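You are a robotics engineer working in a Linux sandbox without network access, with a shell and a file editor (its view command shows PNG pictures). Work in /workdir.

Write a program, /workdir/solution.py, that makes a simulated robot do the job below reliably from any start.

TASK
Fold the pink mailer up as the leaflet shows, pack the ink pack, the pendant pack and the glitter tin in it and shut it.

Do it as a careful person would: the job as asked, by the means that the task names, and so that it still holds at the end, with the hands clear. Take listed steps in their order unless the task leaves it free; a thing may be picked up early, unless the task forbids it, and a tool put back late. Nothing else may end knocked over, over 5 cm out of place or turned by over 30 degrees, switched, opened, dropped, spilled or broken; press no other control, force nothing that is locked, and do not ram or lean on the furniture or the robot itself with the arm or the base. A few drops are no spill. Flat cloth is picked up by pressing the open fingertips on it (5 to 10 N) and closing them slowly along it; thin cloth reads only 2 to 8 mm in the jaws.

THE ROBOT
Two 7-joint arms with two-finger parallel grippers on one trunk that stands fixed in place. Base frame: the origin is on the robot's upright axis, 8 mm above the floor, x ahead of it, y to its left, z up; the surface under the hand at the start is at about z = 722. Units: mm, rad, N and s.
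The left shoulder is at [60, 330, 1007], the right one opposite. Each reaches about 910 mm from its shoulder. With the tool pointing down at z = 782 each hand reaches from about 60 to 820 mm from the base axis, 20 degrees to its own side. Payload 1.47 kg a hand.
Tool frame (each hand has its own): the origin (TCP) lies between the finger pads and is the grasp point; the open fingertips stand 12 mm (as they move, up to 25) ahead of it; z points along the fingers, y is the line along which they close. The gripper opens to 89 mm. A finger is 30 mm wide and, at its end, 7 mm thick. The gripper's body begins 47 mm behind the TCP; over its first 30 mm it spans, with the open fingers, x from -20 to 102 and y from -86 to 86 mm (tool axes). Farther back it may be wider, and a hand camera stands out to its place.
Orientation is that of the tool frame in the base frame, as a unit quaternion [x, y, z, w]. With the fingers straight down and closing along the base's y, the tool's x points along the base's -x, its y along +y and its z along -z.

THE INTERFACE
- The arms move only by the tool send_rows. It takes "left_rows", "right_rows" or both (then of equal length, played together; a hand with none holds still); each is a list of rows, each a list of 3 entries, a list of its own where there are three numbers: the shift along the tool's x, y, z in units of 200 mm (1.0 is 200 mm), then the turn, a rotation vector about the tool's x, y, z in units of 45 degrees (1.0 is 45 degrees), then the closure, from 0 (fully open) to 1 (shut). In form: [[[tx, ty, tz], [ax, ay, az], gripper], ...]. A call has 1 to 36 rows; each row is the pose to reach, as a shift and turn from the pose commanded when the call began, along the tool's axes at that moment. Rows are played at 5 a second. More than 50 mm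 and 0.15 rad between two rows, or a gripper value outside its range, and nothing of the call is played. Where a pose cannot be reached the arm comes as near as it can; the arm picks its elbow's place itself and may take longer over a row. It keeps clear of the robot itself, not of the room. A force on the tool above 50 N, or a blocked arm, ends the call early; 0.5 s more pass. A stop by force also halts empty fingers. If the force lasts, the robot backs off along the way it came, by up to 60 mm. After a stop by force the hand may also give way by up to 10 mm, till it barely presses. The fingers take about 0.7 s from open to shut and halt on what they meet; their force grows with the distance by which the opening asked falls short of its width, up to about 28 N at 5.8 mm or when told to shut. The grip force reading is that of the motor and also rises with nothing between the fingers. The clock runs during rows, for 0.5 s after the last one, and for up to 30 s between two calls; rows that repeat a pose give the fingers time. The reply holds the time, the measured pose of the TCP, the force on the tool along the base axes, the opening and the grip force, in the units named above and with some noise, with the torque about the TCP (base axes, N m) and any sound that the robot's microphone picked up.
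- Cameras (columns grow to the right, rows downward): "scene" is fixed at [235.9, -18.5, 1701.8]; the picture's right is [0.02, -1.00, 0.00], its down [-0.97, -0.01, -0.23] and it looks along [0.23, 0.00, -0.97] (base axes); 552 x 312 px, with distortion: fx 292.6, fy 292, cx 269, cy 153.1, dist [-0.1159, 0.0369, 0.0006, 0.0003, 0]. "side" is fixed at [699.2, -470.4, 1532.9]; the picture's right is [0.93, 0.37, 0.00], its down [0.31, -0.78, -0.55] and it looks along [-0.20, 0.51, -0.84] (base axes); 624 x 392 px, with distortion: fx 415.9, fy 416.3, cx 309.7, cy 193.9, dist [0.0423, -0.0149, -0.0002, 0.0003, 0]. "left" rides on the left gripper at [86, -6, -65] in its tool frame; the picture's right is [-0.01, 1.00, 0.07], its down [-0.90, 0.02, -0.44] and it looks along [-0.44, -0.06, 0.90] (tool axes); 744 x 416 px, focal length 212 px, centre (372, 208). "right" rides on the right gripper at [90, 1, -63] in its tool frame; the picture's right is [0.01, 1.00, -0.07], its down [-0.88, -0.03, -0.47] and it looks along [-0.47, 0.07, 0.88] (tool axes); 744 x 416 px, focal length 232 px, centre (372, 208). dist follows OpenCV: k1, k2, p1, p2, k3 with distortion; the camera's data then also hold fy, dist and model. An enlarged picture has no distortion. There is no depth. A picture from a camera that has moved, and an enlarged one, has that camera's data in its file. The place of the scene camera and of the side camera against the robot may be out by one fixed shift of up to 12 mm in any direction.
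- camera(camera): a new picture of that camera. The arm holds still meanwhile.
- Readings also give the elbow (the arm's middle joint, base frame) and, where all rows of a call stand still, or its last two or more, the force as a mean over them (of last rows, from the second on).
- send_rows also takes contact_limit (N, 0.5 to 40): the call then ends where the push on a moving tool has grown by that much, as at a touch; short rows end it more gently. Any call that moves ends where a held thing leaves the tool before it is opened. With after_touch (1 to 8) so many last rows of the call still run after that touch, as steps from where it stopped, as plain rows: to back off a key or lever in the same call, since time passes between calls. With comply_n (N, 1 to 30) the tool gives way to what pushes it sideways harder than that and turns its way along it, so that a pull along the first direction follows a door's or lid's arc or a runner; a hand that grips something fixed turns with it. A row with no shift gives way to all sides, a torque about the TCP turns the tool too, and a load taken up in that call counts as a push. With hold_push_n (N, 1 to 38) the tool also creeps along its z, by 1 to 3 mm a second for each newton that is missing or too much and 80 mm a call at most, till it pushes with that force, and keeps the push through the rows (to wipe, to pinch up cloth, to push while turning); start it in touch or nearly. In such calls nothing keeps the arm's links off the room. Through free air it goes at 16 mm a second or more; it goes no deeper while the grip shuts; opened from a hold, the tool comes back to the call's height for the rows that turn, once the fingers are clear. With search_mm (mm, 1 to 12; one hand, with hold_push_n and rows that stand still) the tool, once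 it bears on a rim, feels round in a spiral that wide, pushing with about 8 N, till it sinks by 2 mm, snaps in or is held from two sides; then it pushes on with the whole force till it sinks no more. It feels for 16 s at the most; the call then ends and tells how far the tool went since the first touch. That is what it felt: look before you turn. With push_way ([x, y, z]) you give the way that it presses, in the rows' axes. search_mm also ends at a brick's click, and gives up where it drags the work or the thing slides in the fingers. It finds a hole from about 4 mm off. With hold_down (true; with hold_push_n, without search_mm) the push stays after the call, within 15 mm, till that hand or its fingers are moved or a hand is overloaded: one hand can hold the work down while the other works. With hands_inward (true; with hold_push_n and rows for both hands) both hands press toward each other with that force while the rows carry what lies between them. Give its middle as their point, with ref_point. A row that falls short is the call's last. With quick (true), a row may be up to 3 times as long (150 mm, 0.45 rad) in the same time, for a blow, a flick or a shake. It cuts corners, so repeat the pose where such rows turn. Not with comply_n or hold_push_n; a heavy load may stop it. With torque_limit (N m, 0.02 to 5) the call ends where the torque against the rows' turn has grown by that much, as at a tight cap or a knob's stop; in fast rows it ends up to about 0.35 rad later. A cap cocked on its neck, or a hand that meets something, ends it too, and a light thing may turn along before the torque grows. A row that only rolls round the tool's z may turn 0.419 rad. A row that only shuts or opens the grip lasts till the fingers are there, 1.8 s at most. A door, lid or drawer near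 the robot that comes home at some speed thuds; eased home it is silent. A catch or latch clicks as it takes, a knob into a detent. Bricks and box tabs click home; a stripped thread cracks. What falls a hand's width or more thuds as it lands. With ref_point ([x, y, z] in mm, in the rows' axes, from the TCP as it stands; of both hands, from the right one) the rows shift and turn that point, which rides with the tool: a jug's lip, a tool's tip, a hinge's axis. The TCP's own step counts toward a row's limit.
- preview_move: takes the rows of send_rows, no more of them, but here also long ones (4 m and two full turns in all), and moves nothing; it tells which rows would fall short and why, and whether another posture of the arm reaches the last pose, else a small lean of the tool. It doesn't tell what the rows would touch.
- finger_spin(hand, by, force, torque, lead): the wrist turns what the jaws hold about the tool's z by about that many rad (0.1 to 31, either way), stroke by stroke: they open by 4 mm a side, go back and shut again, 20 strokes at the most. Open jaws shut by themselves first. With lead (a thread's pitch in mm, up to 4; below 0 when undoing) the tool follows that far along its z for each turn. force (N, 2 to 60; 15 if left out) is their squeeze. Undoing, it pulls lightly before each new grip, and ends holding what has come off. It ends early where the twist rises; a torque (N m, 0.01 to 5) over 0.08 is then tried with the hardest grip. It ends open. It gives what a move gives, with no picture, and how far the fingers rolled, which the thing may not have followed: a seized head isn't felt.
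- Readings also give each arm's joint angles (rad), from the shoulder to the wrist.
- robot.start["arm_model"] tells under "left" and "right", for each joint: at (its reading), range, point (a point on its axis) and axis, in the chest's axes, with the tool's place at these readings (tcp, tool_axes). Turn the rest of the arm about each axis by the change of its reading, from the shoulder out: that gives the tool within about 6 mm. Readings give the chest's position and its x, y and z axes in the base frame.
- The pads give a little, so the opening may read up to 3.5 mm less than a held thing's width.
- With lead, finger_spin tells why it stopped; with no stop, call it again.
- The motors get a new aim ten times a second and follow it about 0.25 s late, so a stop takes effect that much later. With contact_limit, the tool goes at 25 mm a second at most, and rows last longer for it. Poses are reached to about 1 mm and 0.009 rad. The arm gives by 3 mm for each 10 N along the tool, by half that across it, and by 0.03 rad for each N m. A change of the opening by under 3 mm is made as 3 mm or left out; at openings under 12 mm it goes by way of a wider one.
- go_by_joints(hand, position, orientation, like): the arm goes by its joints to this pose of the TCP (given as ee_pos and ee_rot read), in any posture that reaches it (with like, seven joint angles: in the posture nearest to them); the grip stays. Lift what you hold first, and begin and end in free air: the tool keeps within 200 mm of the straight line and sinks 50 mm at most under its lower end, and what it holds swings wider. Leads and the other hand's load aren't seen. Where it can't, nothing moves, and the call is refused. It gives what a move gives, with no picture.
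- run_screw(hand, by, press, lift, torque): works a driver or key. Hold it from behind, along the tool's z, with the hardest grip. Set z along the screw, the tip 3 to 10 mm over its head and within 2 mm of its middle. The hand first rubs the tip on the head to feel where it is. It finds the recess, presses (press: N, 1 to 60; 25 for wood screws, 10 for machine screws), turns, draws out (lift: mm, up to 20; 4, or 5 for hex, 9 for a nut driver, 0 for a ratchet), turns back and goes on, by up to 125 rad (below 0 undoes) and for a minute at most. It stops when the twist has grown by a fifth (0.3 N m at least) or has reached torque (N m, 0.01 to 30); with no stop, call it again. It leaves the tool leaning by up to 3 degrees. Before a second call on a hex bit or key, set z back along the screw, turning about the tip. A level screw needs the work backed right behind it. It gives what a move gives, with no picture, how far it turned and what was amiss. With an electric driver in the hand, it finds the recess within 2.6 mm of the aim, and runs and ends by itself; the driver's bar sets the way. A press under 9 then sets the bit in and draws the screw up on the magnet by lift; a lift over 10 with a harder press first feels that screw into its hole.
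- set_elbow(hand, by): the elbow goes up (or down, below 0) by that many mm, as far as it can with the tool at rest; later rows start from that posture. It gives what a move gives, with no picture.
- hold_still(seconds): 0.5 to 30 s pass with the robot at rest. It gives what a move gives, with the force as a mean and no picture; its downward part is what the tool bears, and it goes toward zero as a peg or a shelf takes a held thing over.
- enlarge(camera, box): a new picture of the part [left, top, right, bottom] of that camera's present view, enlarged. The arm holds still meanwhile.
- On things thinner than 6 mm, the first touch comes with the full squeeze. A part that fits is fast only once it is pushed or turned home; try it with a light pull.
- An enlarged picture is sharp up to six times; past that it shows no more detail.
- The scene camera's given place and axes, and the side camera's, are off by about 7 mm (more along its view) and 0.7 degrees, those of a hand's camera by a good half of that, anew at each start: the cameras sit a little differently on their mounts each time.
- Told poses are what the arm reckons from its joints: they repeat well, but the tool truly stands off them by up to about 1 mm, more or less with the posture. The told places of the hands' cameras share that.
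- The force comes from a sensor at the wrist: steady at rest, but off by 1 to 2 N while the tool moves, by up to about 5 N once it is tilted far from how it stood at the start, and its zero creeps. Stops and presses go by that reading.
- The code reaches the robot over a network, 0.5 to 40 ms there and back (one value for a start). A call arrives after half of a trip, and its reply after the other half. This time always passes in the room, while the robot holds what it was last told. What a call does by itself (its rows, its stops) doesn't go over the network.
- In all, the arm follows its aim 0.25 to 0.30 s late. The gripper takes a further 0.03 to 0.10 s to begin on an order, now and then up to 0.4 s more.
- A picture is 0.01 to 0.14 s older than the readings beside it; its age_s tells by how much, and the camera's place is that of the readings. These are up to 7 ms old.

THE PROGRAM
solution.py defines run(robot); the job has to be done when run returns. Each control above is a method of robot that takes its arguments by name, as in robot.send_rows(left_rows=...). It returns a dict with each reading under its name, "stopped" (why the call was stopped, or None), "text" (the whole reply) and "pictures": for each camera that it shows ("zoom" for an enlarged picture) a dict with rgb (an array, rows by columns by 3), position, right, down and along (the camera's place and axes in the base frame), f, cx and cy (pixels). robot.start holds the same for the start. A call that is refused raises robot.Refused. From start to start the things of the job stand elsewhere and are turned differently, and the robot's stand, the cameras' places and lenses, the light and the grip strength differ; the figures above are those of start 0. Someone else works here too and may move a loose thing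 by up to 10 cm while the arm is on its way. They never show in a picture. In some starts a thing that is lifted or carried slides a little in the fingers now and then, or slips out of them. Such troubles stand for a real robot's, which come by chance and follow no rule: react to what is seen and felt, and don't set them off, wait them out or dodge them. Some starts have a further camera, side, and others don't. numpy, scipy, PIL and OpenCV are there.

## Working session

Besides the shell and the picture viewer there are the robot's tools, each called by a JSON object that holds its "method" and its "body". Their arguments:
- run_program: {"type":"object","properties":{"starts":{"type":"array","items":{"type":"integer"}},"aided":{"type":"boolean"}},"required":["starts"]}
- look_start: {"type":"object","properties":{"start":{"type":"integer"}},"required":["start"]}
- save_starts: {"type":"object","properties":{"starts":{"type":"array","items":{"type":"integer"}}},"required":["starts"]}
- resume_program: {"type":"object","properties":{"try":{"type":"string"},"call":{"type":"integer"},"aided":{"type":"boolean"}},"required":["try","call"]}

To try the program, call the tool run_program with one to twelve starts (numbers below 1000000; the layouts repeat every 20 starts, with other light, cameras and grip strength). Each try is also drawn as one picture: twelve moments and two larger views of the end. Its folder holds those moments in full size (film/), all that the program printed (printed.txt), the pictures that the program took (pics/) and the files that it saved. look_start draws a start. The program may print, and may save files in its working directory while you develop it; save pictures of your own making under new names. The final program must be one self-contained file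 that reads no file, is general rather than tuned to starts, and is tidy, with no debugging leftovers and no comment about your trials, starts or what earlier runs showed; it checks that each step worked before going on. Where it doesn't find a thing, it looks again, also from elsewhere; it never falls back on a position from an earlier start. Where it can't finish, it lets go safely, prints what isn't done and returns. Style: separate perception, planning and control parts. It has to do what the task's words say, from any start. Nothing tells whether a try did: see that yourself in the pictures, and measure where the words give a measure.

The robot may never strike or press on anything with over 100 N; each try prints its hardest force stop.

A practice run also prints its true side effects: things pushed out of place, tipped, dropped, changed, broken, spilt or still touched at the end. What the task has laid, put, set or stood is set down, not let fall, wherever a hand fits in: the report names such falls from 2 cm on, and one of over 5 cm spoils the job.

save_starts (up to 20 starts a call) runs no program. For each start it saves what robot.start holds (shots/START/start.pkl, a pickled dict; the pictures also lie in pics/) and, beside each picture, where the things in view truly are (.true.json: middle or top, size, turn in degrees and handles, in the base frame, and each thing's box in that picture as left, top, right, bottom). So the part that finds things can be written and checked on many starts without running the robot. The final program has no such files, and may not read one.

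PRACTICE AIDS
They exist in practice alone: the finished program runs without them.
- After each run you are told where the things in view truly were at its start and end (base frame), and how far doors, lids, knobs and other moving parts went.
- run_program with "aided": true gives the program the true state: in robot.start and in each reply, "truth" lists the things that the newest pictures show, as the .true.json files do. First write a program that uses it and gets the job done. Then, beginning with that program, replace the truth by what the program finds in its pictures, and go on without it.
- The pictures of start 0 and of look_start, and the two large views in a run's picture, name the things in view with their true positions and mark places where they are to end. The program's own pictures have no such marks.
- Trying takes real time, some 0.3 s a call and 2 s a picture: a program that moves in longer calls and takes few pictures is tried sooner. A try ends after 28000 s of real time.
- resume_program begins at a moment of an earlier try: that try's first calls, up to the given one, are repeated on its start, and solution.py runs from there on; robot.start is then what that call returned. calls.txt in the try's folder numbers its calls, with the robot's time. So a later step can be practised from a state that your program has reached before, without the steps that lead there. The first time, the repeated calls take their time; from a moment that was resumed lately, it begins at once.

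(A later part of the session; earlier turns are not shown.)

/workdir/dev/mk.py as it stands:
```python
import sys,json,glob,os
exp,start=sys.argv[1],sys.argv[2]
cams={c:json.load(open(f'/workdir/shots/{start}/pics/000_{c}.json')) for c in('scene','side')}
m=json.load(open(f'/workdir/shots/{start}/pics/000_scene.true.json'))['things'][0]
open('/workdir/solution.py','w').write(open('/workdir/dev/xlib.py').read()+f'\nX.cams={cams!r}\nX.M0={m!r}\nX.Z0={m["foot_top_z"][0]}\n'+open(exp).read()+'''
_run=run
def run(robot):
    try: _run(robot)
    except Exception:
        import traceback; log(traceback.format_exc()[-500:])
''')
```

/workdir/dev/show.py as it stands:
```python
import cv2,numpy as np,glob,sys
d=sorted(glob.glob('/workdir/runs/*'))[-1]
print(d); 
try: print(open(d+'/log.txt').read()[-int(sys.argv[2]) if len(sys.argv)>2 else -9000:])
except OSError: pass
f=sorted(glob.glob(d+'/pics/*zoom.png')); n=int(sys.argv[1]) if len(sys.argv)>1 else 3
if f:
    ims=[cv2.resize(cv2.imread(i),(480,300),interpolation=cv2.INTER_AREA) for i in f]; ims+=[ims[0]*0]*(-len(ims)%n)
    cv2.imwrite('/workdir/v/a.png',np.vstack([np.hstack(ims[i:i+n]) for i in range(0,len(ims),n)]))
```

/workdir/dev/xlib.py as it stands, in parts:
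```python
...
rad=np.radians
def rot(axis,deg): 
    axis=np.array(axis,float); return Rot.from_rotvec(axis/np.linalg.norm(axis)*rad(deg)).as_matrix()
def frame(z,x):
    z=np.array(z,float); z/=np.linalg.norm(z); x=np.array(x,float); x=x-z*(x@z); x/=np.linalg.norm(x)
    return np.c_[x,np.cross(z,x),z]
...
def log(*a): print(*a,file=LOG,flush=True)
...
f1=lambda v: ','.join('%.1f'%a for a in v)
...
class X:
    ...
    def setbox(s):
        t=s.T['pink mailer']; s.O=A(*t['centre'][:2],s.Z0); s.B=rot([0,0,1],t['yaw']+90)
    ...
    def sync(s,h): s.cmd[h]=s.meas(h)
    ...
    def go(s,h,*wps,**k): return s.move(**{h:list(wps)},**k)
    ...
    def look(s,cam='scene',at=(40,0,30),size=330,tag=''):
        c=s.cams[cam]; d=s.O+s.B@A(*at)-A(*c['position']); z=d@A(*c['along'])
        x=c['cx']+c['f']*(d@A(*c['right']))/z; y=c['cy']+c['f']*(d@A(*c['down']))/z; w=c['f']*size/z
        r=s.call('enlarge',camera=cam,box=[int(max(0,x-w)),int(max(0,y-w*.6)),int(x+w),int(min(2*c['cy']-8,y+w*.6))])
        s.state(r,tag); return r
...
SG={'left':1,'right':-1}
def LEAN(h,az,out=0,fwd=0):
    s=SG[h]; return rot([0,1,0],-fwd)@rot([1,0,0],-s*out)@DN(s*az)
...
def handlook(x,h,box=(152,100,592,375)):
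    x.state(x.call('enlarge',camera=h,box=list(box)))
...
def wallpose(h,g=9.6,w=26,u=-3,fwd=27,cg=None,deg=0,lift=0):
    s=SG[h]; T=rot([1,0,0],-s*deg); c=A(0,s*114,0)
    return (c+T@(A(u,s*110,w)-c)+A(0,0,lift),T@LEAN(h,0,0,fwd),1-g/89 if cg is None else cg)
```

View /workdir/v/b.png

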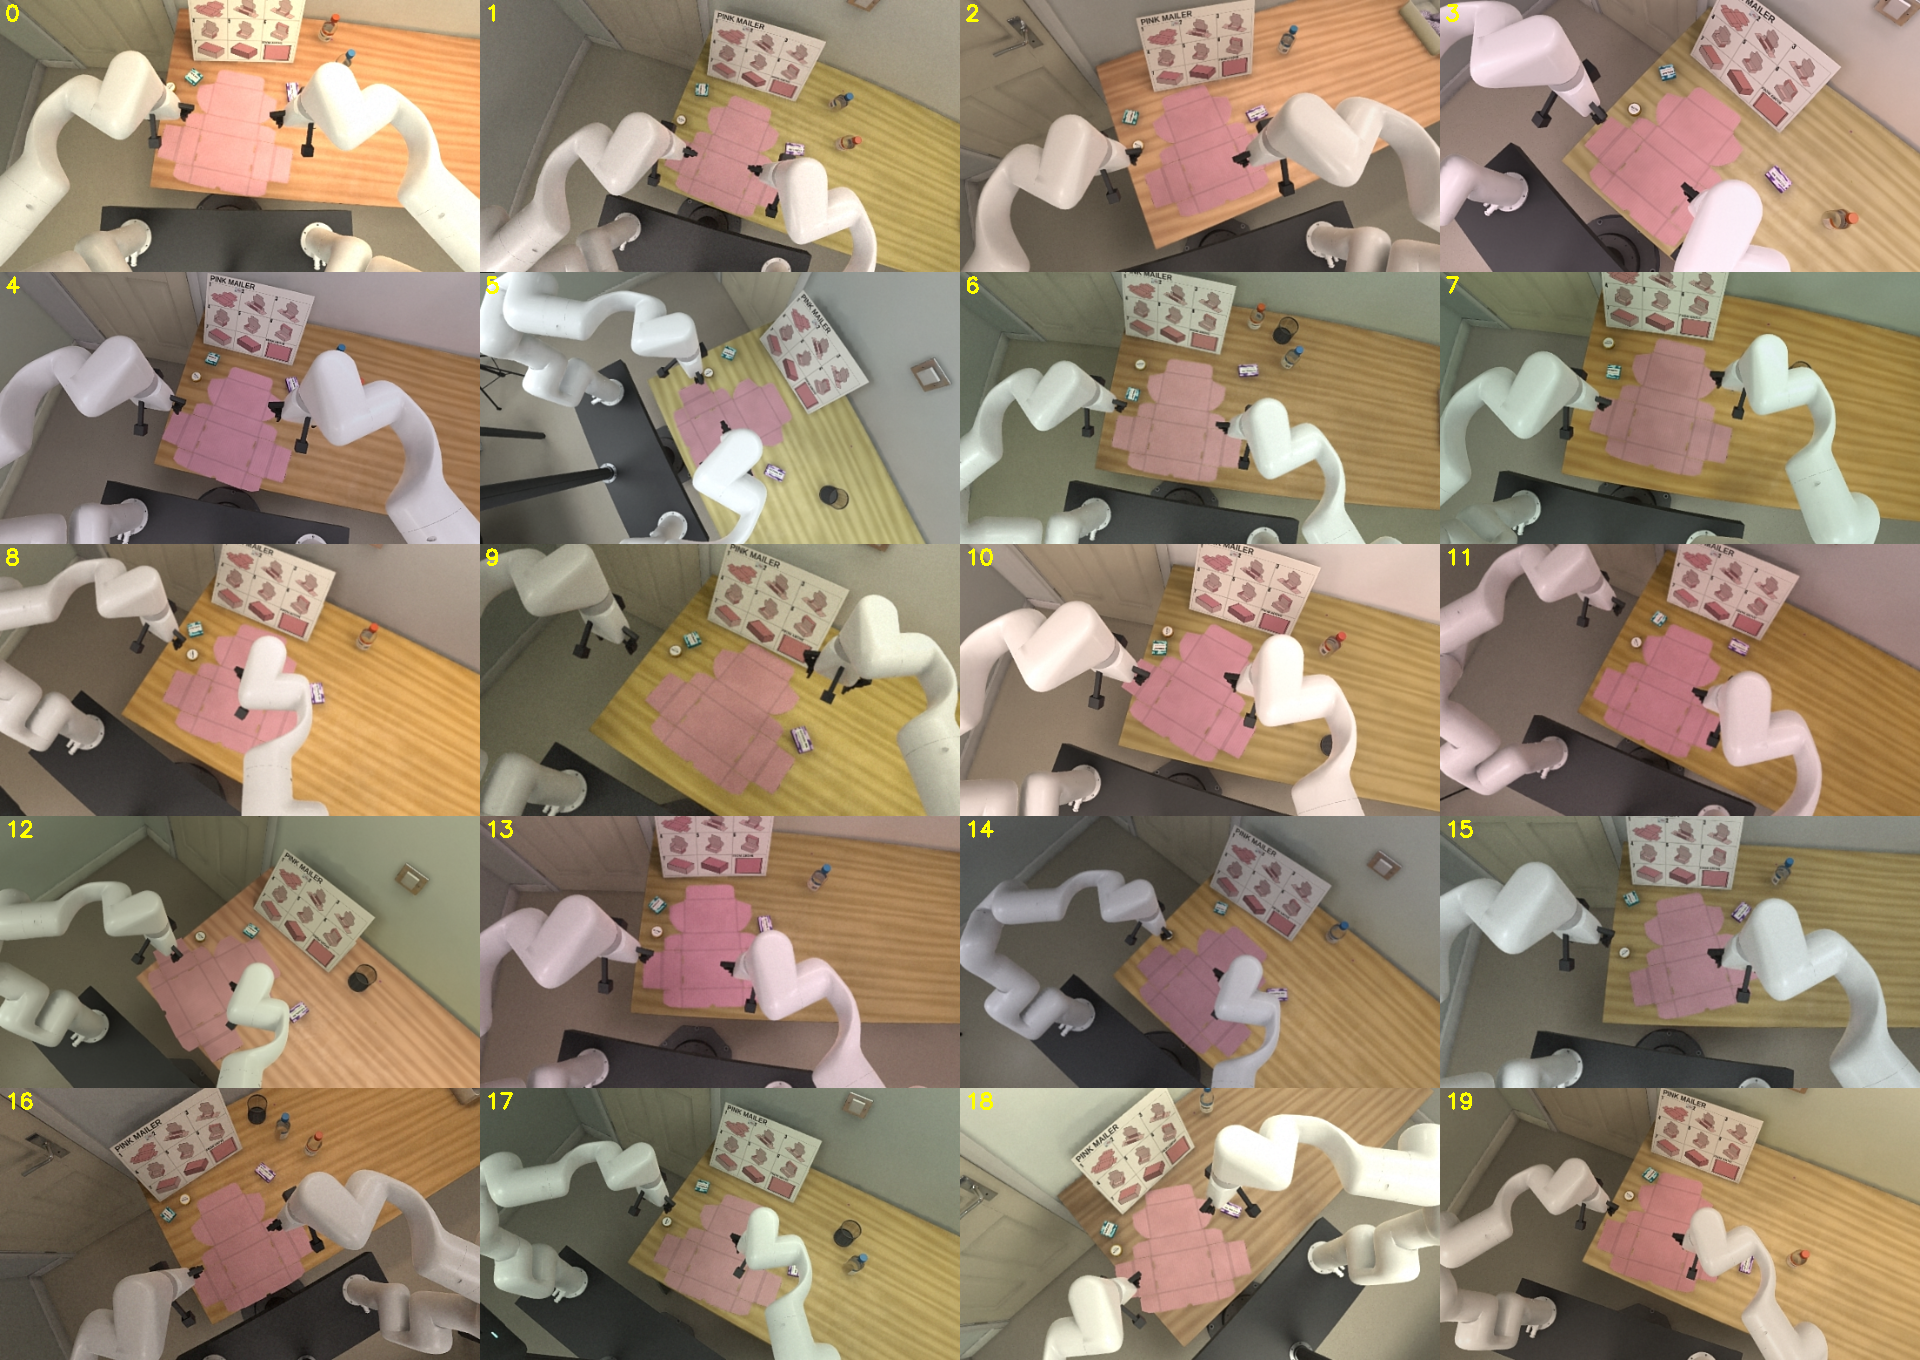

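```bash
cd /workdir && cat > dev/coll.py <<'E'
"""Offline clearance model: gripper point cloud against the card's panels (box frame)."""
import numpy as np, cv2
A=lambda *a: np.array(a,float); rad=np.radians
def rod(a,deg):
    t=rad(deg); K=np.array([[0,-a[2],a[1]],[a[2],0,-a[0]],[-a[1],a[0],0]],float); return np.eye(3)+np.sin(t)*K+(1-np.cos(t))*K@K
def rectp(u0,u1,v0,v1): return [(u0,v0),(u1,v0),(u1,v1),(u0,v1)]
PAN={'B':(None,None,None,rectp(-71.4,71.4,-113.3,113.3)),
 'FW':('B',(-71.4,0),(0,1),rectp(-139,-71.4,-110,110)),'BW':('B',(71.4,0),(0,-1),rectp(71.4,139.4,-110,110)),
 'L':('BW',(139.4,0),(0,-1),rectp(139.4,279.5,-102.3,102.3)),
 'TF':('L',(279.5,0),(0,-1),[(279.5,-100),(320,-100),(342,-78),(342,78),(320,100),(279.5,100)])}
for n,s in(('L',1),('R',-1)):
    m=lambda P,k=1:[(k*u,s*v) for u,v in P]
    ear=[(74,110),(137,110),(134,153),(121,177),(78,177)]
    PAN[n+'FE']=('FW',(0,s*110),(s,0),m(ear,-1)); PAN[n+'BE']=('BW',(0,s*110),(s,0),m(ear))
    PAN[n+'OW']=('B',(0,s*113.3),(s,0),m(rectp(-73,73,113.3,181.4)))
    PAN[n+'WT']=(n+'OW',(0,s*181.4),(s,0),m(rectp(-68.7,68.7,181.4,188)))
    PAN[n+'IW']=(n+'WT',(0,s*188),(s,0),m([(-68.5,188),(68.5,188),(65.7,254),(-65.7,254)]))
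    PAN[n+'LW']=('L',(0,s*102.3),(s,0),m([(141,102.3),(150,124),(165,139),(183,151),(200,160),(251,160),(274,102.3)]))
def frames(ang):
    F={}
    for n,(p,h,a,_) in PAN.items():
        if p is None: F[n]=(np.eye(3),np.zeros(3)); continue
        R=rod((*a,0),ang.get(n,0)); c=A(*h,1.5); Rp,tp=F[p]; F[n]=(Rp@R,Rp@(c-R@c)+tp)
    return F
def prism(poly,x0,x1,d=4):
    poly=np.array(poly,float); e=np.vstack([np.linspace(a,b,int(np.linalg.norm(b-a)/d)+2)[:-1] for a,b in zip(poly,np.roll(poly,-1,0))])
    return np.vstack([np.c_[np.full(len(e),x),e] for x in np.linspace(x0,x1,int((x1-x0)/d/1.5)+2)])
def cyl(p,q,r,d=8):
    p,q=A(*p),A(*q); z=(q-p)/np.linalg.norm(q-p); x=np.cross(z,[.3,.5,.8]); x/=np.linalg.norm(x); y=np.cross(z,x)
    t=np.linspace(0,2*np.pi,int(2*np.pi*r/d),endpoint=False)[:,None]
    return np.vstack([c+r*(np.cos(t)*x+np.sin(t)*y) for c in np.linspace(p,q,int(np.linalg.norm(q-p)/d)+2)])
def bar(a,b,r):
    a,b=A(*a),A(*b); d=(b-a)/np.linalg.norm(b-a)*r; n=A(-d[1],d[0]); return [a-d*.4+n,a-d+n*.4,a-d-n*.4,a-d*.4-n,b+d*.4-n,b+d-n*.4,b+d+n*.4,b+d*.4+n]
def ztip(g): return 25-54.4+np.sqrt(55**2-(g/2-8.5)**2)
FIX={'body':np.vstack([prism(rectp(-30,30,-47,-75),-20,20,6),prism(rectp(-50,50,-75,-110),-30,30,6),prism(rectp(-50,50,-110,-150),-37,37,8)]),
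 'block':prism(rectp(-22,22,-80,-118),-57,-30,6),'cam':prism(rectp(-16,16,-62,-98),75,110,5),'brk':prism(rectp(-6,6,-85,-100),30,80,6),
 'wrist':cyl((0,0,-150),(0,0,-270),42)}
_c={}
def hand(g):
    g=round(g)
    if g not in _c:
        h=g/2; z=ztip(g); a=np.arccos((h-8.5)/55)-rad(26.5); C=(35+55*np.cos(a),-90.4+55*np.sin(a)); Ci=(35+49*np.cos(a),-90.4+49*np.sin(a))
        sh=lambda P:[(y+h,t+z) for y,t in P]
        P={'tip':prism(sh([(0,0),(6,0),(6,-10),(12,-10),(13,-20),(0,-20)]),-15.5,15.5,2.5),
           'fing':prism(sh([(0,-20),(13,-20),(13,-35),(17,-45),(33,-57),(33,-66),(24,-68),(5,-48),(0,-40)]),-14,14,3),
           'knuck':np.vstack([prism(bar((26.8+h,z-61),Ci,6),-10,10),prism(bar(Ci,(35,-90.4),6),-10,10),prism(bar((11.8+h,z-46),(20,-75.4),6),-15,15)])}
        t=P['tip']; t[:,0]=np.where(t[:,1]>h+6.5,np.clip(t[:,0],-9,9),t[:,0])
        D=dict(FIX)
        for k,v in P.items(): D[k+'+']=v; D[k+'-']=v*A(1,-1,1)
        _c[g]=(np.vstack(list(D.values())),np.concatenate([[k]*len(v) for k,v in D.items()]))
    return _c[g]
def cloud(w):
    tip,R,g=w; P,n=hand(89*(1-g)); return (P-A(0,0,25))@R.T+A(*tip),n
def pdist(Q,poly):
    a=np.array(poly,float); e=np.roll(a,-1,0)-a; d=Q[:,None,:2]-a
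    t=np.clip((d*e).sum(-1)/(e*e).sum(-1),0,1); o=np.linalg.norm(d-t[...,None]*e,axis=-1).min(1)
    c=e[:,0]*d[...,1]-e[:,1]*d[...,0]; o[(c>0).all(1)|(c<0).all(1)]=0
    return np.hypot(o,np.maximum(0,abs(Q[:,2]-1.5)-1.5))
def near(w,ang,lim=8,other=None):
    P,names=cloud(w); out={}
    def add(k,d):
        for part in set(names[d<lim]): out[part+':'+k]=d[names==part].min()
    for k,(R,t) in frames(ang).items():
        Q=(P-t)@R; m=abs(Q[:,2]-1.5)<lim+2; d=np.full(len(P),99.)
        if m.any(): d[m]=pdist(Q[m],PAN[k][3]); add(k,d)
    add('table',P[:,2])
    if other is not None:
        from scipy.spatial import cKDTree
        add('other',cKDTree(cloud(other)[0]).query(P,distance_upper_bound=40)[0]-10)
    return out
def say(tag,w,ang,lim=8,other=None): print(tag,*[f'{k}={v:.0f}' for k,v in sorted(near(w,ang,lim,other).items())])
def draw(scenes,f='/workdir/v/c.png',view=(-60,25),n=4,sc=.8):
    V=rod((1,0,0),90+view[1])@rod((0,0,1),90-view[0]); ims=[]
    pr=lambda P:(((P-A(0,0,120))@V.T)[:,:2]*sc+A(240,200)).astype(np.int32)
    for ang,ws in scenes:
        im=np.full((400,480,3),255,np.uint8)
        for w in ws:
            for p in pr(cloud(w)[0]): cv2.circle(im,tuple(map(int,p)),0,(60,60,60))
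        for k,(R,t) in frames(ang).items(): cv2.polylines(im,[pr(np.c_[np.array(PAN[k][3]),np.full(len(PAN[k][3]),1.5)]@R.T+t)],True,(120,40,230),1,cv2.LINE_AA)
        ims.append(im)
    ims+=[ims[0]*0]*(-len(ims)%n); cv2.imwrite(f,np.vstack([np.hstack(ims[i:i+n]) for i in range(0,len(ims),n)]))
TRAY=dict(FW=88,BW=88,**{s+k:90 for s in'LR' for k in('FE','BE','OW','WT','IW')})
E
cat >> dev/xlib.py <<'E'
def wingpose(h,phi,l=66,r=44):
    s=SG[h]; I=np.interp; c,sn=np.cos(rad(phi)),np.sin(rad(phi)); n=A(c,s*sn,0); er=A(-sn,s*c,0)
    R=LEAN(h,90,I(phi,[0,90,170],[45,40,10]),I(phi,[0,60,120,170],[-12,0,15,25]))
    off=max(abs(n@R[:,0])*15.5+abs(n@R[:,1])*6,abs(n@R[:,0])*8+abs(n@R[:,1])*13+10*(n@R[:,2]))+1.5
    return (A(75,s*102.3,69.5+l)+r*er+n*off,R,1)
def sidefork(h,b,g,th=92,r=36):
    s=SG[h]; K=A(73.8-140*np.cos(rad(th)),s*72,69.5+140*np.sin(rad(th))); e=A(-np.cos(rad(th-b)),0,np.sin(rad(th-b)))
    return (K+r*e,frame([0,-s,0],e),g)
E
cd dev && python3 - <<'E'
from coll import *
from xlib import *
for phi in range(-20,181,20): say(phi,wingpose('left',phi),dict(TRAY,LLW=max(0,phi)),other=([-71.4,-45,36],LEAN('right',90,20),.97))
for b in range(0,140,20): say(b,sidefork('left',b,.93),dict(TRAY,LLW=80,TF=b),other=([-71.4,-45,36],LEAN('right',90,20),.97))
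draw([(dict(TRAY,LLW=p),[wingpose('left',p),([-71.4,-45,36],LEAN('right',90,20),.97)]) for p in(0,60,120,170)]+[(dict(TRAY,LLW=80,TF=b),[sidefork('left',b,.5)]) for b in(0,45,90,130)],view=(-30,20))
E
```

```text
-20
0 fing-:LLW=1 knuck-:LLW=6 tip-:LLW=0
20 fing-:LLW=1 tip+:LLW=6 tip-:LLW=0
40 fing-:LLW=3 tip+:LLW=4 tip-:LLW=0
60 tip+:LLW=2 tip-:LLW=0
80 tip+:LLW=1 tip-:LLW=0
100 tip+:LLW=0 tip-:LLW=1
120 tip+:LLW=1 tip-:LLW=4
140 fing+:LLW=7 tip+:LLW=1 tip-:LLW=5
160 fing+:LLW=5 knuck+:L=2 knuck+:LLW=7 knuck+:TF=0 tip+:LLW=1 tip-:LLW=6
180 body:TF=8 fing+:L=4 fing+:LLW=5 knuck+:L=0 knuck+:LLW=6 knuck+:TF=0 tip+:L=2 tip+:LLW=2
0 fing+:TF=1 fing-:TF=2 tip+:TF=1 tip-:TF=2
20 fing+:TF=1 fing-:TF=2 tip+:TF=1 tip-:TF=2
40 fing+:TF=2 fing-:TF=1 tip+:TF=2 tip-:TF=1
60 fing+:TF=2 fing-:TF=1 tip+:TF=2 tip-:TF=1
80 fing+:LLW=3 fing+:TF=2 fing-:TF=1 knuck+:LLW=4 tip+:TF=2 tip-:TF=1
100 fing+:LLW=0 fing+:TF=2 fing-:TF=1 knuck+:LLW=0 tip+:TF=2 tip-:TF=1
120 fing+:LLW=0 fing+:TF=2 fing-:LLW=1 fing-:TF=1 knuck+:LLW=1 knuck-:LLW=8 tip+:TF=2 tip-:TF=1
```

View /workdir/v/c.png

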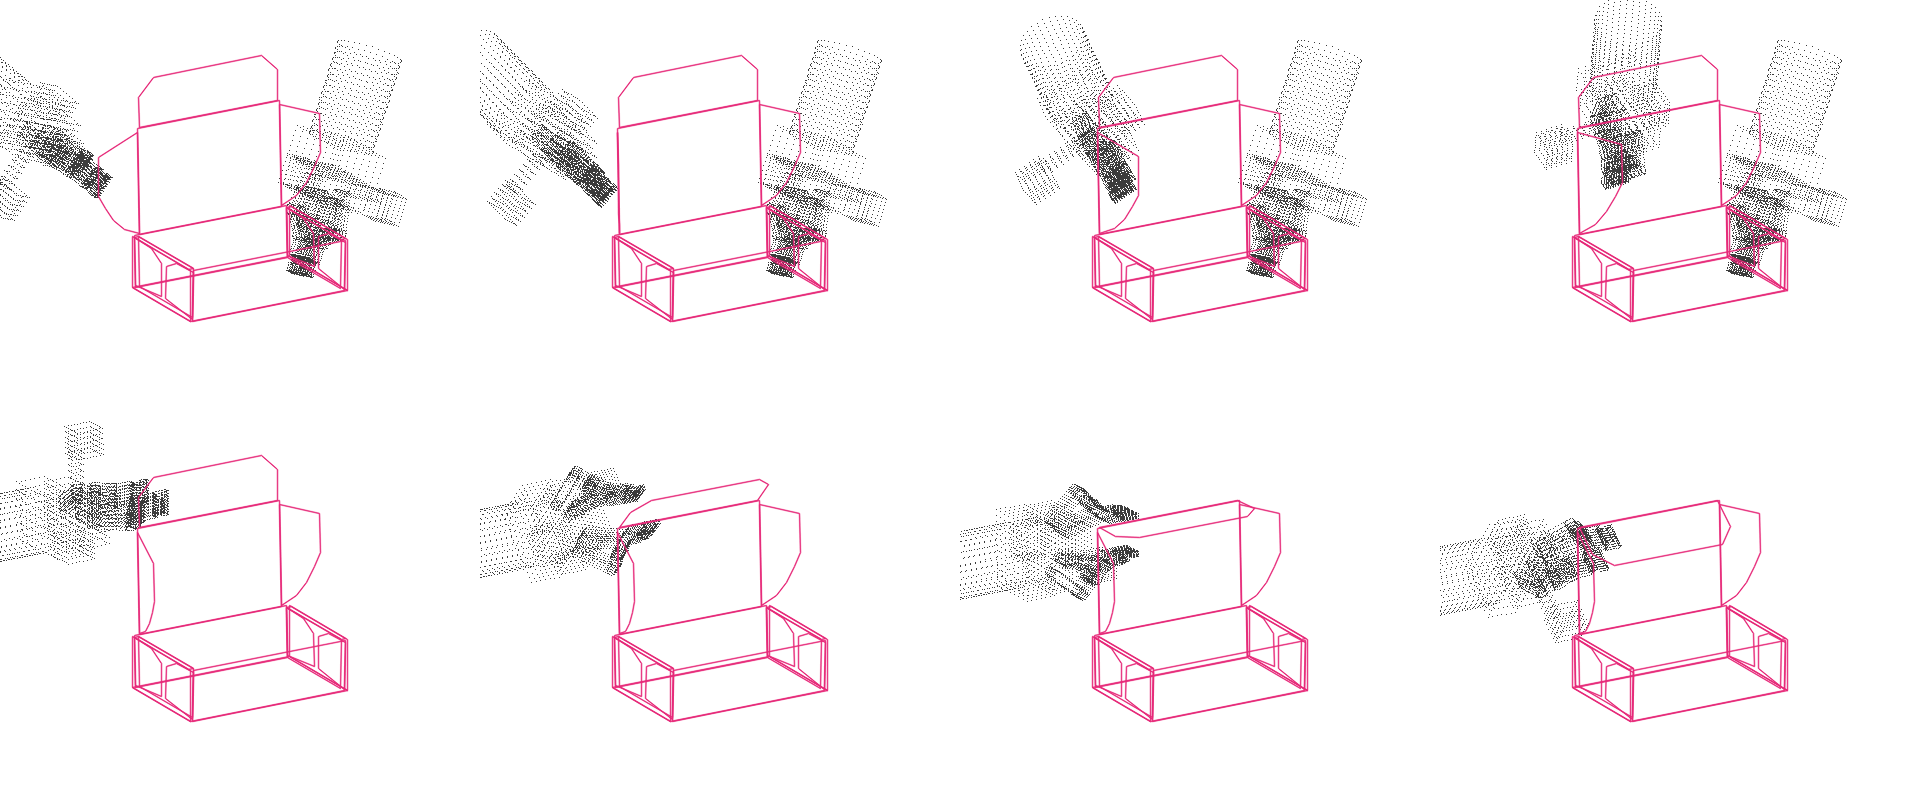

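```bash
cd /workdir && cat >> dev/xlib.py <<'E'
def forkpose(h,b,g,out=0,th=92,r=30):
    s=SG[h]; K=A(73.8-140*np.cos(rad(th)),0,69.5+140*np.sin(rad(th))); T=rot([0,1,0],th-90-b); R=T@LEAN(h,90,75)
    return (K+T@A(0,s*68,r)-R[:,2]*out,R,g)
def wingpose(h,phi,l=62,r=42):
    s=SG[h]; I=np.interp; c,sn=np.cos(rad(phi)),np.sin(rad(phi)); n=A(c,s*sn,0); er=A(-sn,s*c,0)
    R=LEAN(h,90,58,I(phi,[0,50],[-20,0]))
    off=max(abs(n@R[:,0])*15.5+abs(n@R[:,1])*6,abs(n@R[:,0])*8+abs(n@R[:,1])*13+10*(n@R[:,2]))+1.5
    return (A(75-I(phi,[0,20,90],[0,10,0]),s*102.3,69.5+l)+r*er+n*off,R,1)
def pinchpose(h,v,g,l=70):
    return (A(78-g/2,SG[h]*v,69.5+l),LEAN(h,90,58),1-g/89)
E
cd dev && python3 - <<'E'
from coll import *
from xlib import *
o=wallpose('right')
for phi in range(-20,141,20): say(phi,wingpose('left',phi),dict(TRAY,LLW=max(0,phi),TF=65,L=np.interp(phi,[0,20,90],[0,9,0])),other=o)
for b in range(0,150,20): say(b,forkpose('left',b,.93),dict(TRAY,TF=b),other=o)
for v,g,p in((140,48,55),(110,48,75),(80,48,118),(70,45,130),(65,25,155),(65,6,179)): say(v,pinchpose('left',v,g),dict(TRAY,LLW=p,TF=65),other=o)
E
cd .. && cat > dev/e20.py <<'E'
def run(robot):
    x=X(robot)
    def LK(t,c='side'): x.look(c,(40,40,130),260,t)
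    LK(''); x.setbox()
    h='left'; o='right'; x.g[o]=1
    x.go(h,*[wallpose(h,13,24,-22,18)]*2,tag='ease'); x.sync(h); handlook(x,h)
    x.go(h,wallpose(h,13),step=4,tag='lean')
    x.go(h,*[wallpose(h,10)]*3,tag='snug'); handlook(x,h)
    x.go(h,wallpose(h,10,5),step=2,contact_limit=28,tag='press'); handlook(x,h)
    x.go(h,wallpose(h,10,20),wallpose(h,35,30),wallpose(h,35,100,-20),tag='open'); LK(''); x.setbox()
    x.go(h,([0,200,200],LEAN(h,45,30,10)),forkpose(h,0,.6,70),forkpose(h,0,.6)); log(f1(x.last['left_joint angles'])); LK('')
    x.go(h,*[forkpose(h,0,.93)]*3,*[forkpose(h,b,.93) for b in range(0,61,5)],tag='b60'); LK('')
    x.go(h,*[forkpose(h,b,.93) for b in range(65,131,5)],tag='b130'); log(f1(x.last['left_joint angles'])); LK('')
    x.go(h,*[forkpose(h,b,.93) for b in range(125,64,-10)],forkpose(h,65,.6),forkpose(h,65,.6),forkpose(h,65,.6,120)); LK('flap')
    w=[wingpose(h,p) for p in range(-20,121,10)]
    x.go(h,(w[0][0]+A(0,70,20),w[0][1],1),w[0])
    x.go(h,*w[:6],step=8,tag='w30'); LK('')
    x.go(h,*w[6:10],step=8,tag='w70'); LK('')
    x.go(h,*w[10:],step=8,tag='w120'); LK('')
    x.go(h,([35,160,140],)); LK('wing')
    x.go(h,pinchpose(h,160,48),pinchpose(h,160,48),pinchpose(h,80,48),pinchpose(h,68,45),step=12,tag='in'); LK('')
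    x.go(h,pinchpose(h,65,25),pinchpose(h,65,6),(*pinchpose(h,65,6)[:2],1),step=4,tag='pinch'); LK('')
    x.go(h,pinchpose(h,68,45),step=5); x.go(h,pinchpose(h,160,55)); LK('done')
E
python3 dev/mk.py dev/e20.py 1
```

```text
-20
0 fing-:LLW=3 tip+:LLW=8 tip-:LLW=0
20 fing-:LLW=5 tip+:LLW=6 tip-:LLW=1
40 fing-:LLW=7 tip+:LLW=5 tip-:LLW=0
60 tip+:LLW=3 tip-:LLW=0
80 tip+:LLW=1 tip-:LLW=0
100 tip+:LLW=0 tip-:LLW=1
120 tip+:LLW=1 tip-:LLW=4
140 fing+:LLW=7 tip+:LLW=1 tip-:LLW=6
0 fing+:TF=2 fing-:TF=1 tip+:TF=2 tip-:TF=1
20 fing+:TF=2 fing-:TF=1 tip+:TF=2 tip-:TF=1
40 fing+:TF=1 fing-:TF=2 tip+:TF=1 tip-:TF=2
60 fing+:TF=1 fing-:TF=2 tip+:TF=1 tip-:TF=2
80 fing+:TF=1 fing-:TF=2 tip+:TF=1 tip-:TF=2
100 fing+:TF=1 fing-:TF=2 tip+:TF=1 tip-:TF=2
120 fing+:TF=1 fing-:LLW=7 fing-:TF=2 knuck-:LLW=2 tip+:TF=1 tip-:L=7 tip-:TF=2
140 body:LLW=0 fing+:TF=1 fing-:L=0 fing-:LLW=0 fing-:TF=2 knuck-:LLW=0 tip+:TF=1 tip-:L=1 tip-:TF=2
140 tip-:LLW=0
110 fing-:LLW=2 tip+:L=1 tip+:LLW=1 tip-:LLW=0
80 fing+:L=0 fing+:LLW=0 tip+:L=0 tip+:LLW=1 tip-:LLW=0
70 fing+:L=0 fing+:LLW=0 knuck+:L=5 knuck+:LLW=5 tip+:L=0 tip+:LLW=4 tip-:LLW=0
65 fing+:L=0 fing+:LLW=0 knuck+:L=4 knuck+:LLW=4 tip+:L=0 tip+:LLW=5 tip-:LLW=1
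65 fing+:L=0 fing+:LLW=0 fing-:L=3 fing-:LLW=2 knuck+:L=5 knuck+:LLW=5 tip+:L=0 tip+:LLW=0 tip-:L=2 tip-:LLW=2
```

{"method": "resume_program", "body": {"try": "029_start1", "call": 282, "aided": true}}

```text
start 1: the program ran to its end; ended at 469 s after 35 calls; force stops 0; side effects: gift mailer right side is still touched; gift mailer right inner is still touched; picture: runs/030_start1/film.png
truly, at the start (base frame, mm): pink mailer middle [401.0, -6.0, 729.0], turned -96.0 degrees; ink pack middle [584.0, -274.0, 737.0], turned 99.0 degrees; pink mailer inside top [405.0, -6.0, 731.0], turned -96.0 degrees; pendant pack middle [732.0, 191.0, 736.0], turned 12.0 degrees; glitter tin middle [573.0, 238.0, 736.0], turned -98.0 degrees; pink mailer right back ear middle [489.0, -159.0, 729.0], turned to 0.0 degrees (shut 90.0, open 0.0); pink mailer right outer wall middle [385.0, -153.0, 729.0], turned to 0.0 degrees (shut 90.0, open 0.0); pink mailer right wall top middle [381.0, -190.0, 729.0], turned to 0.0 degrees (shut 90.0, open 0.0); pink mailer right inner wall middle [377.0, -226.0, 729.0], turned to 0.0 degrees (shut 90.0, open 0.0); pink mailer left wall top middle [420.0, 178.0, 729.0], turned to 0.0 degrees (shut 90.0, open 0.0); pink mailer left outer wall middle [417.0, 141.0, 729.0], turned to 0.0 degrees (shut 90.0, open 0.0); pink mailer left inner wall middle [424.0, 214.0, 729.0], turned to 0.0 degrees (shut 90.0, open 0.0); pink mailer left back ear middle [520.0, 124.0, 729.0], turned to 0.0 degrees (shut 90.0, open 0.0); pink mailer back wall middle [506.0, -17.0, 729.0], turned to -0.0 degrees (shut 90.0, open 0.0); pink mailer right front ear middle [282.0, -136.0, 729.0], turned to -0.0 degrees (shut 90.0, open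 0.0); pink mailer right lid wing middle [597.0, -156.0, 729.0], turned to 0.0 degrees (shut 90.0, open 0.0)
truly, at the end (base frame, mm): pink mailer middle [406.0, -4.0, 730.0], turned -93.0 degrees; ink pack middle [584.0, -274.0, 737.0], turned 99.0 degrees; pink mailer inside top [410.0, -4.0, 731.0], turned -93.0 degrees; pendant pack middle [732.0, 191.0, 736.0], turned 12.0 degrees; glitter tin middle [573.0, 238.0, 736.0], turned -98.0 degrees; pink mailer right inner wall middle [400.0, -110.0, 764.0], turned to 88.6 degrees (shut 90.0, open 0.0); pink mailer right outer wall middle [399.0, -117.0, 764.0], turned to 89.7 degrees (shut 90.0, open 0.0); pink mailer right wall top middle [399.0, -113.0, 798.0], turned to 91.8 degrees (shut 90.0, open 0.0); pink mailer right front ear middle [360.0, -111.0, 763.0], turned to 89.6 degrees (shut 90.0, open 0.0); pink mailer right back ear middle [439.0, -116.0, 763.0], turned to 89.6 degrees (shut 90.0, open 0.0); pink mailer left lid wing middle [461.0, 91.0, 870.0], turned to 101.0 degrees (shut 90.0, open 0.0); pink mailer left wall top middle [413.0, 106.0, 798.0], turned to 90.5 degrees (shut 90.0, open 0.0); pink mailer front wall middle [334.0, 1.0, 764.0], turned to 89.4 degrees (shut 90.0, open 0.0); pink mailer right lid wing middle [472.0, -135.0, 870.0], turned to 0.5 degrees (shut 90.0, open 0.0); pink mailer left back ear middle [452.0, 104.0, 763.0], turned to 89.6 degrees (shut 90.0, open 0.0); pink mailer back wall middle [478.0, -8.0, 764.0], turned to 88.9 degrees (shut 90.0, open 0.0)
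truly, parts that move: pink mailer right back ear turns from 90 (shut) to 0 (open) degrees: 0 at the start, 0 to 90 on the way, 89.6 at the end; pink mailer right outer wall turns from 90 (shut) to 0 (open) degrees: 0 at the start, 0 to 90.3 on the way, 89.7 at the end; pink mailer right wall top turns from 90 (shut) to 0 (open) degrees: 0 at the start, 0 to 92.1 on the way, 91.8 at the end; pink mailer right inner wall turns from 90 (shut) to 0 (open) degrees: 0 at the start, 0 to 88.6 on the way, 88.6 at the end; pink mailer left wall top turns from 90 (shut) to 0 (open) degrees: 0 at the start, 0 to 99.7 on the way, 90.5 at the end; pink mailer left outer wall turns from 90 (shut) to 0 (open) degrees: 0 at the start, 0 to 90.4 on the way, 89.6 at the end; pink mailer left inner wall turns from 90 (shut) to 0 (open) degrees: 0 at the start, 0 to 108.4 on the way, 88.9 at the end; pink mailer left back ear turns from 90 (shut) to 0 (open) degrees: 0 at the start, 0 to 90 on the way, 89.6 at the end
```

```bash
cd /workdir && python3 dev/show.py 4
```

```text
/workdir/runs/030_start1
#1 LOOK  [406.0, -3.0, 730.0] -93.0 0 FW=88 LBE=90 LFE=90 LIW=108 LOW=90 LWT=72 RBE=90 RFE=90 RIW=88 ROW=90 RWT=92
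#2 ease l -21.7,109.5,23.0 F -1.1,0.4,-0.2 gap 13.5  heard: click, click
#3 LOOK  [406.0, -3.0, 730.0] -93.0 0 FW=89 LBE=90 LFE=90 LIW=99 LOW=90 LWT=80 RBE=90 RFE=90 RIW=88 ROW=90 RWT=92
#4 lean l -3.3,109.8,26.5 F -1.9,0.6,0.5 gap 13.5  
#5 snug l -2.6,110.7,26.4 F -1.5,2.0,-0.1 gap 9.9  
#6 LOOK  [406.0, -3.0, 730.0] -93.0 0 FW=89 LBE=90 LFE=90 LIW=99 LOW=90 LWT=81 RBE=90 RFE=90 RIW=88 ROW=90 RWT=92
#7 press l -3.1,109.8,15.1 F -2.8,3.0,3.8 gap 9.9 T 
#8 LOOK  [406.0, -4.0, 730.0] -93.0 0 FW=89 LBE=90 LFE=90 LIW=89 LOW=90 LWT=91 RBE=90 RFE=90 RIW=88 ROW=90 RWT=92
#9 open l -21.0,110.4,99.9 F -1.7,-0.3,0.3 gap 35.1  
#10 LOOK  [406.0, -4.0, 730.0] -93.0 0 LBE=90 LFE=90 LIW=89 LLW=-1 LOW=90 LWT=90 RBE=90 RFE=90 RIW=88 ROW=90 RWT=92
2.5,-0.2,-2.4,2.2,1.3,1.3,0.8
#12 LOOK  [405.0, -4.0, 730.0] -93.0 0 BW=89 FW=89 LLW=-1 RBE=90 RFE=90 RIW=88 ROW=90 RWT=92
#13 b60 l 51.7,68.8,225.3 e -1.5,0.8,-0.1 F -6.2,0.3,2.0 gap 7.3 oF 2.4,1.2,0.5  
#14 LOOK  [407.0, -3.0, 730.0] -94.0 0 BW=89 FW=89 L=3 LLW=-1 RBE=90 RFE=90 RIW=88 ROW=90 RWT=92 TF=48
#15 b130 l 53.4,68.5,192.9 F -6.5,1.3,3.8 gap 6.8 stopped in row 14 (left hand): the held thing left the tool; the commanded pose is now the measured one 
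#16 b130 l 55.3,68.3,191.9 F -6.7,2.4,6.5 gap 6.8  
2.5,-0.5,-2.5,2.4,1.6,1.4,-2.0
#17 LOOK  [407.0, -4.0, 730.0] -94.0 0 FW=89 LLW=-10 LWT=90 RBE=90 RFE=90 RIW=88 ROW=90 RWT=92 TF=125
#19 LOOK flap [406.0, -4.0, 730.0] -94.0 0 BW=89 FW=89 LLW=-1 LWT=90 RBE=90 RFE=90 RIW=88 ROW=90 RWT=92
#21 w30 l 54.8,144.5,131.2 e 1.5,1.2,-0.3 F -0.4,1.6,1.5  
#22 LOOK  [403.0, -3.0, 730.0] -92.0 0 FW=89 LBE=90 LLW=16 LOW=90 LWT=90 RBE=90 RFE=90 RIW=88 ROW=90 RWT=92
#23 w70 l 37.4,129.7,131.3 e 0.8,2.5,-0.2 F -1.1,3.7,1.9 oF -1.0,-2.2,-1.7  
#24 LOOK  [404.0, -5.0, 731.0] -93.0 1 LBE=90 LIW=89 LLW=47 LOW=90 LWT=90 RBE=90 RFE=90 RIW=88 ROW=90 RWT=92
#25 w120 l 32.8,93.6,130.5 e 0.0,2.3,-1.0 F -2.7,3.6,2.3 oF 0.1,-2.3,-1.7  
#26 LOOK  [408.0, -6.0, 731.0] -94.0 1 LBE=90 LIW=89 LLW=114 LOW=90 LWT=90 RBE=90 RFE=90 RIW=88 ROW=90 RWT=92
#28 LOOK wing [406.0, -4.0, 730.0] -93.0 0 FW=89 LBE=90 LLW=56 LOW=90 LWT=90 RBE=90 RFE=90 RIW=88 ROW=90 RWT=92
#29 in l 56.2,68.5,139.3 F -3.6,1.9,1.8 gap 44.7  
#30 LOOK  [407.0, -4.0, 731.0] -94.0 1 FW=89 L=1 LBE=90 LLW=137 LWT=90 RBE=90 RFE=90 RIW=88 ROW=90 RWT=92 TF=67
#31 pinch l 75.2,64.6,138.9 F -4.8,-0.2,2.2 gap 9.1 oF 3.0,1.5,-0.9  
#32 LOOK  [407.0, -4.0, 730.0] -94.0 0 FW=89 LBE=90 LLW=172 LWT=90 RBE=90 RFE=90 RIW=89 ROW=90 RWT=92 TF=67
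#35 LOOK done [406.0, -4.0, 730.0] -93.0 0 BW=89 FW=89 LBE=90 LLW=101 LWT=90 RBE=90 RFE=90 RIW=89 ROW=90 RWT=92
```

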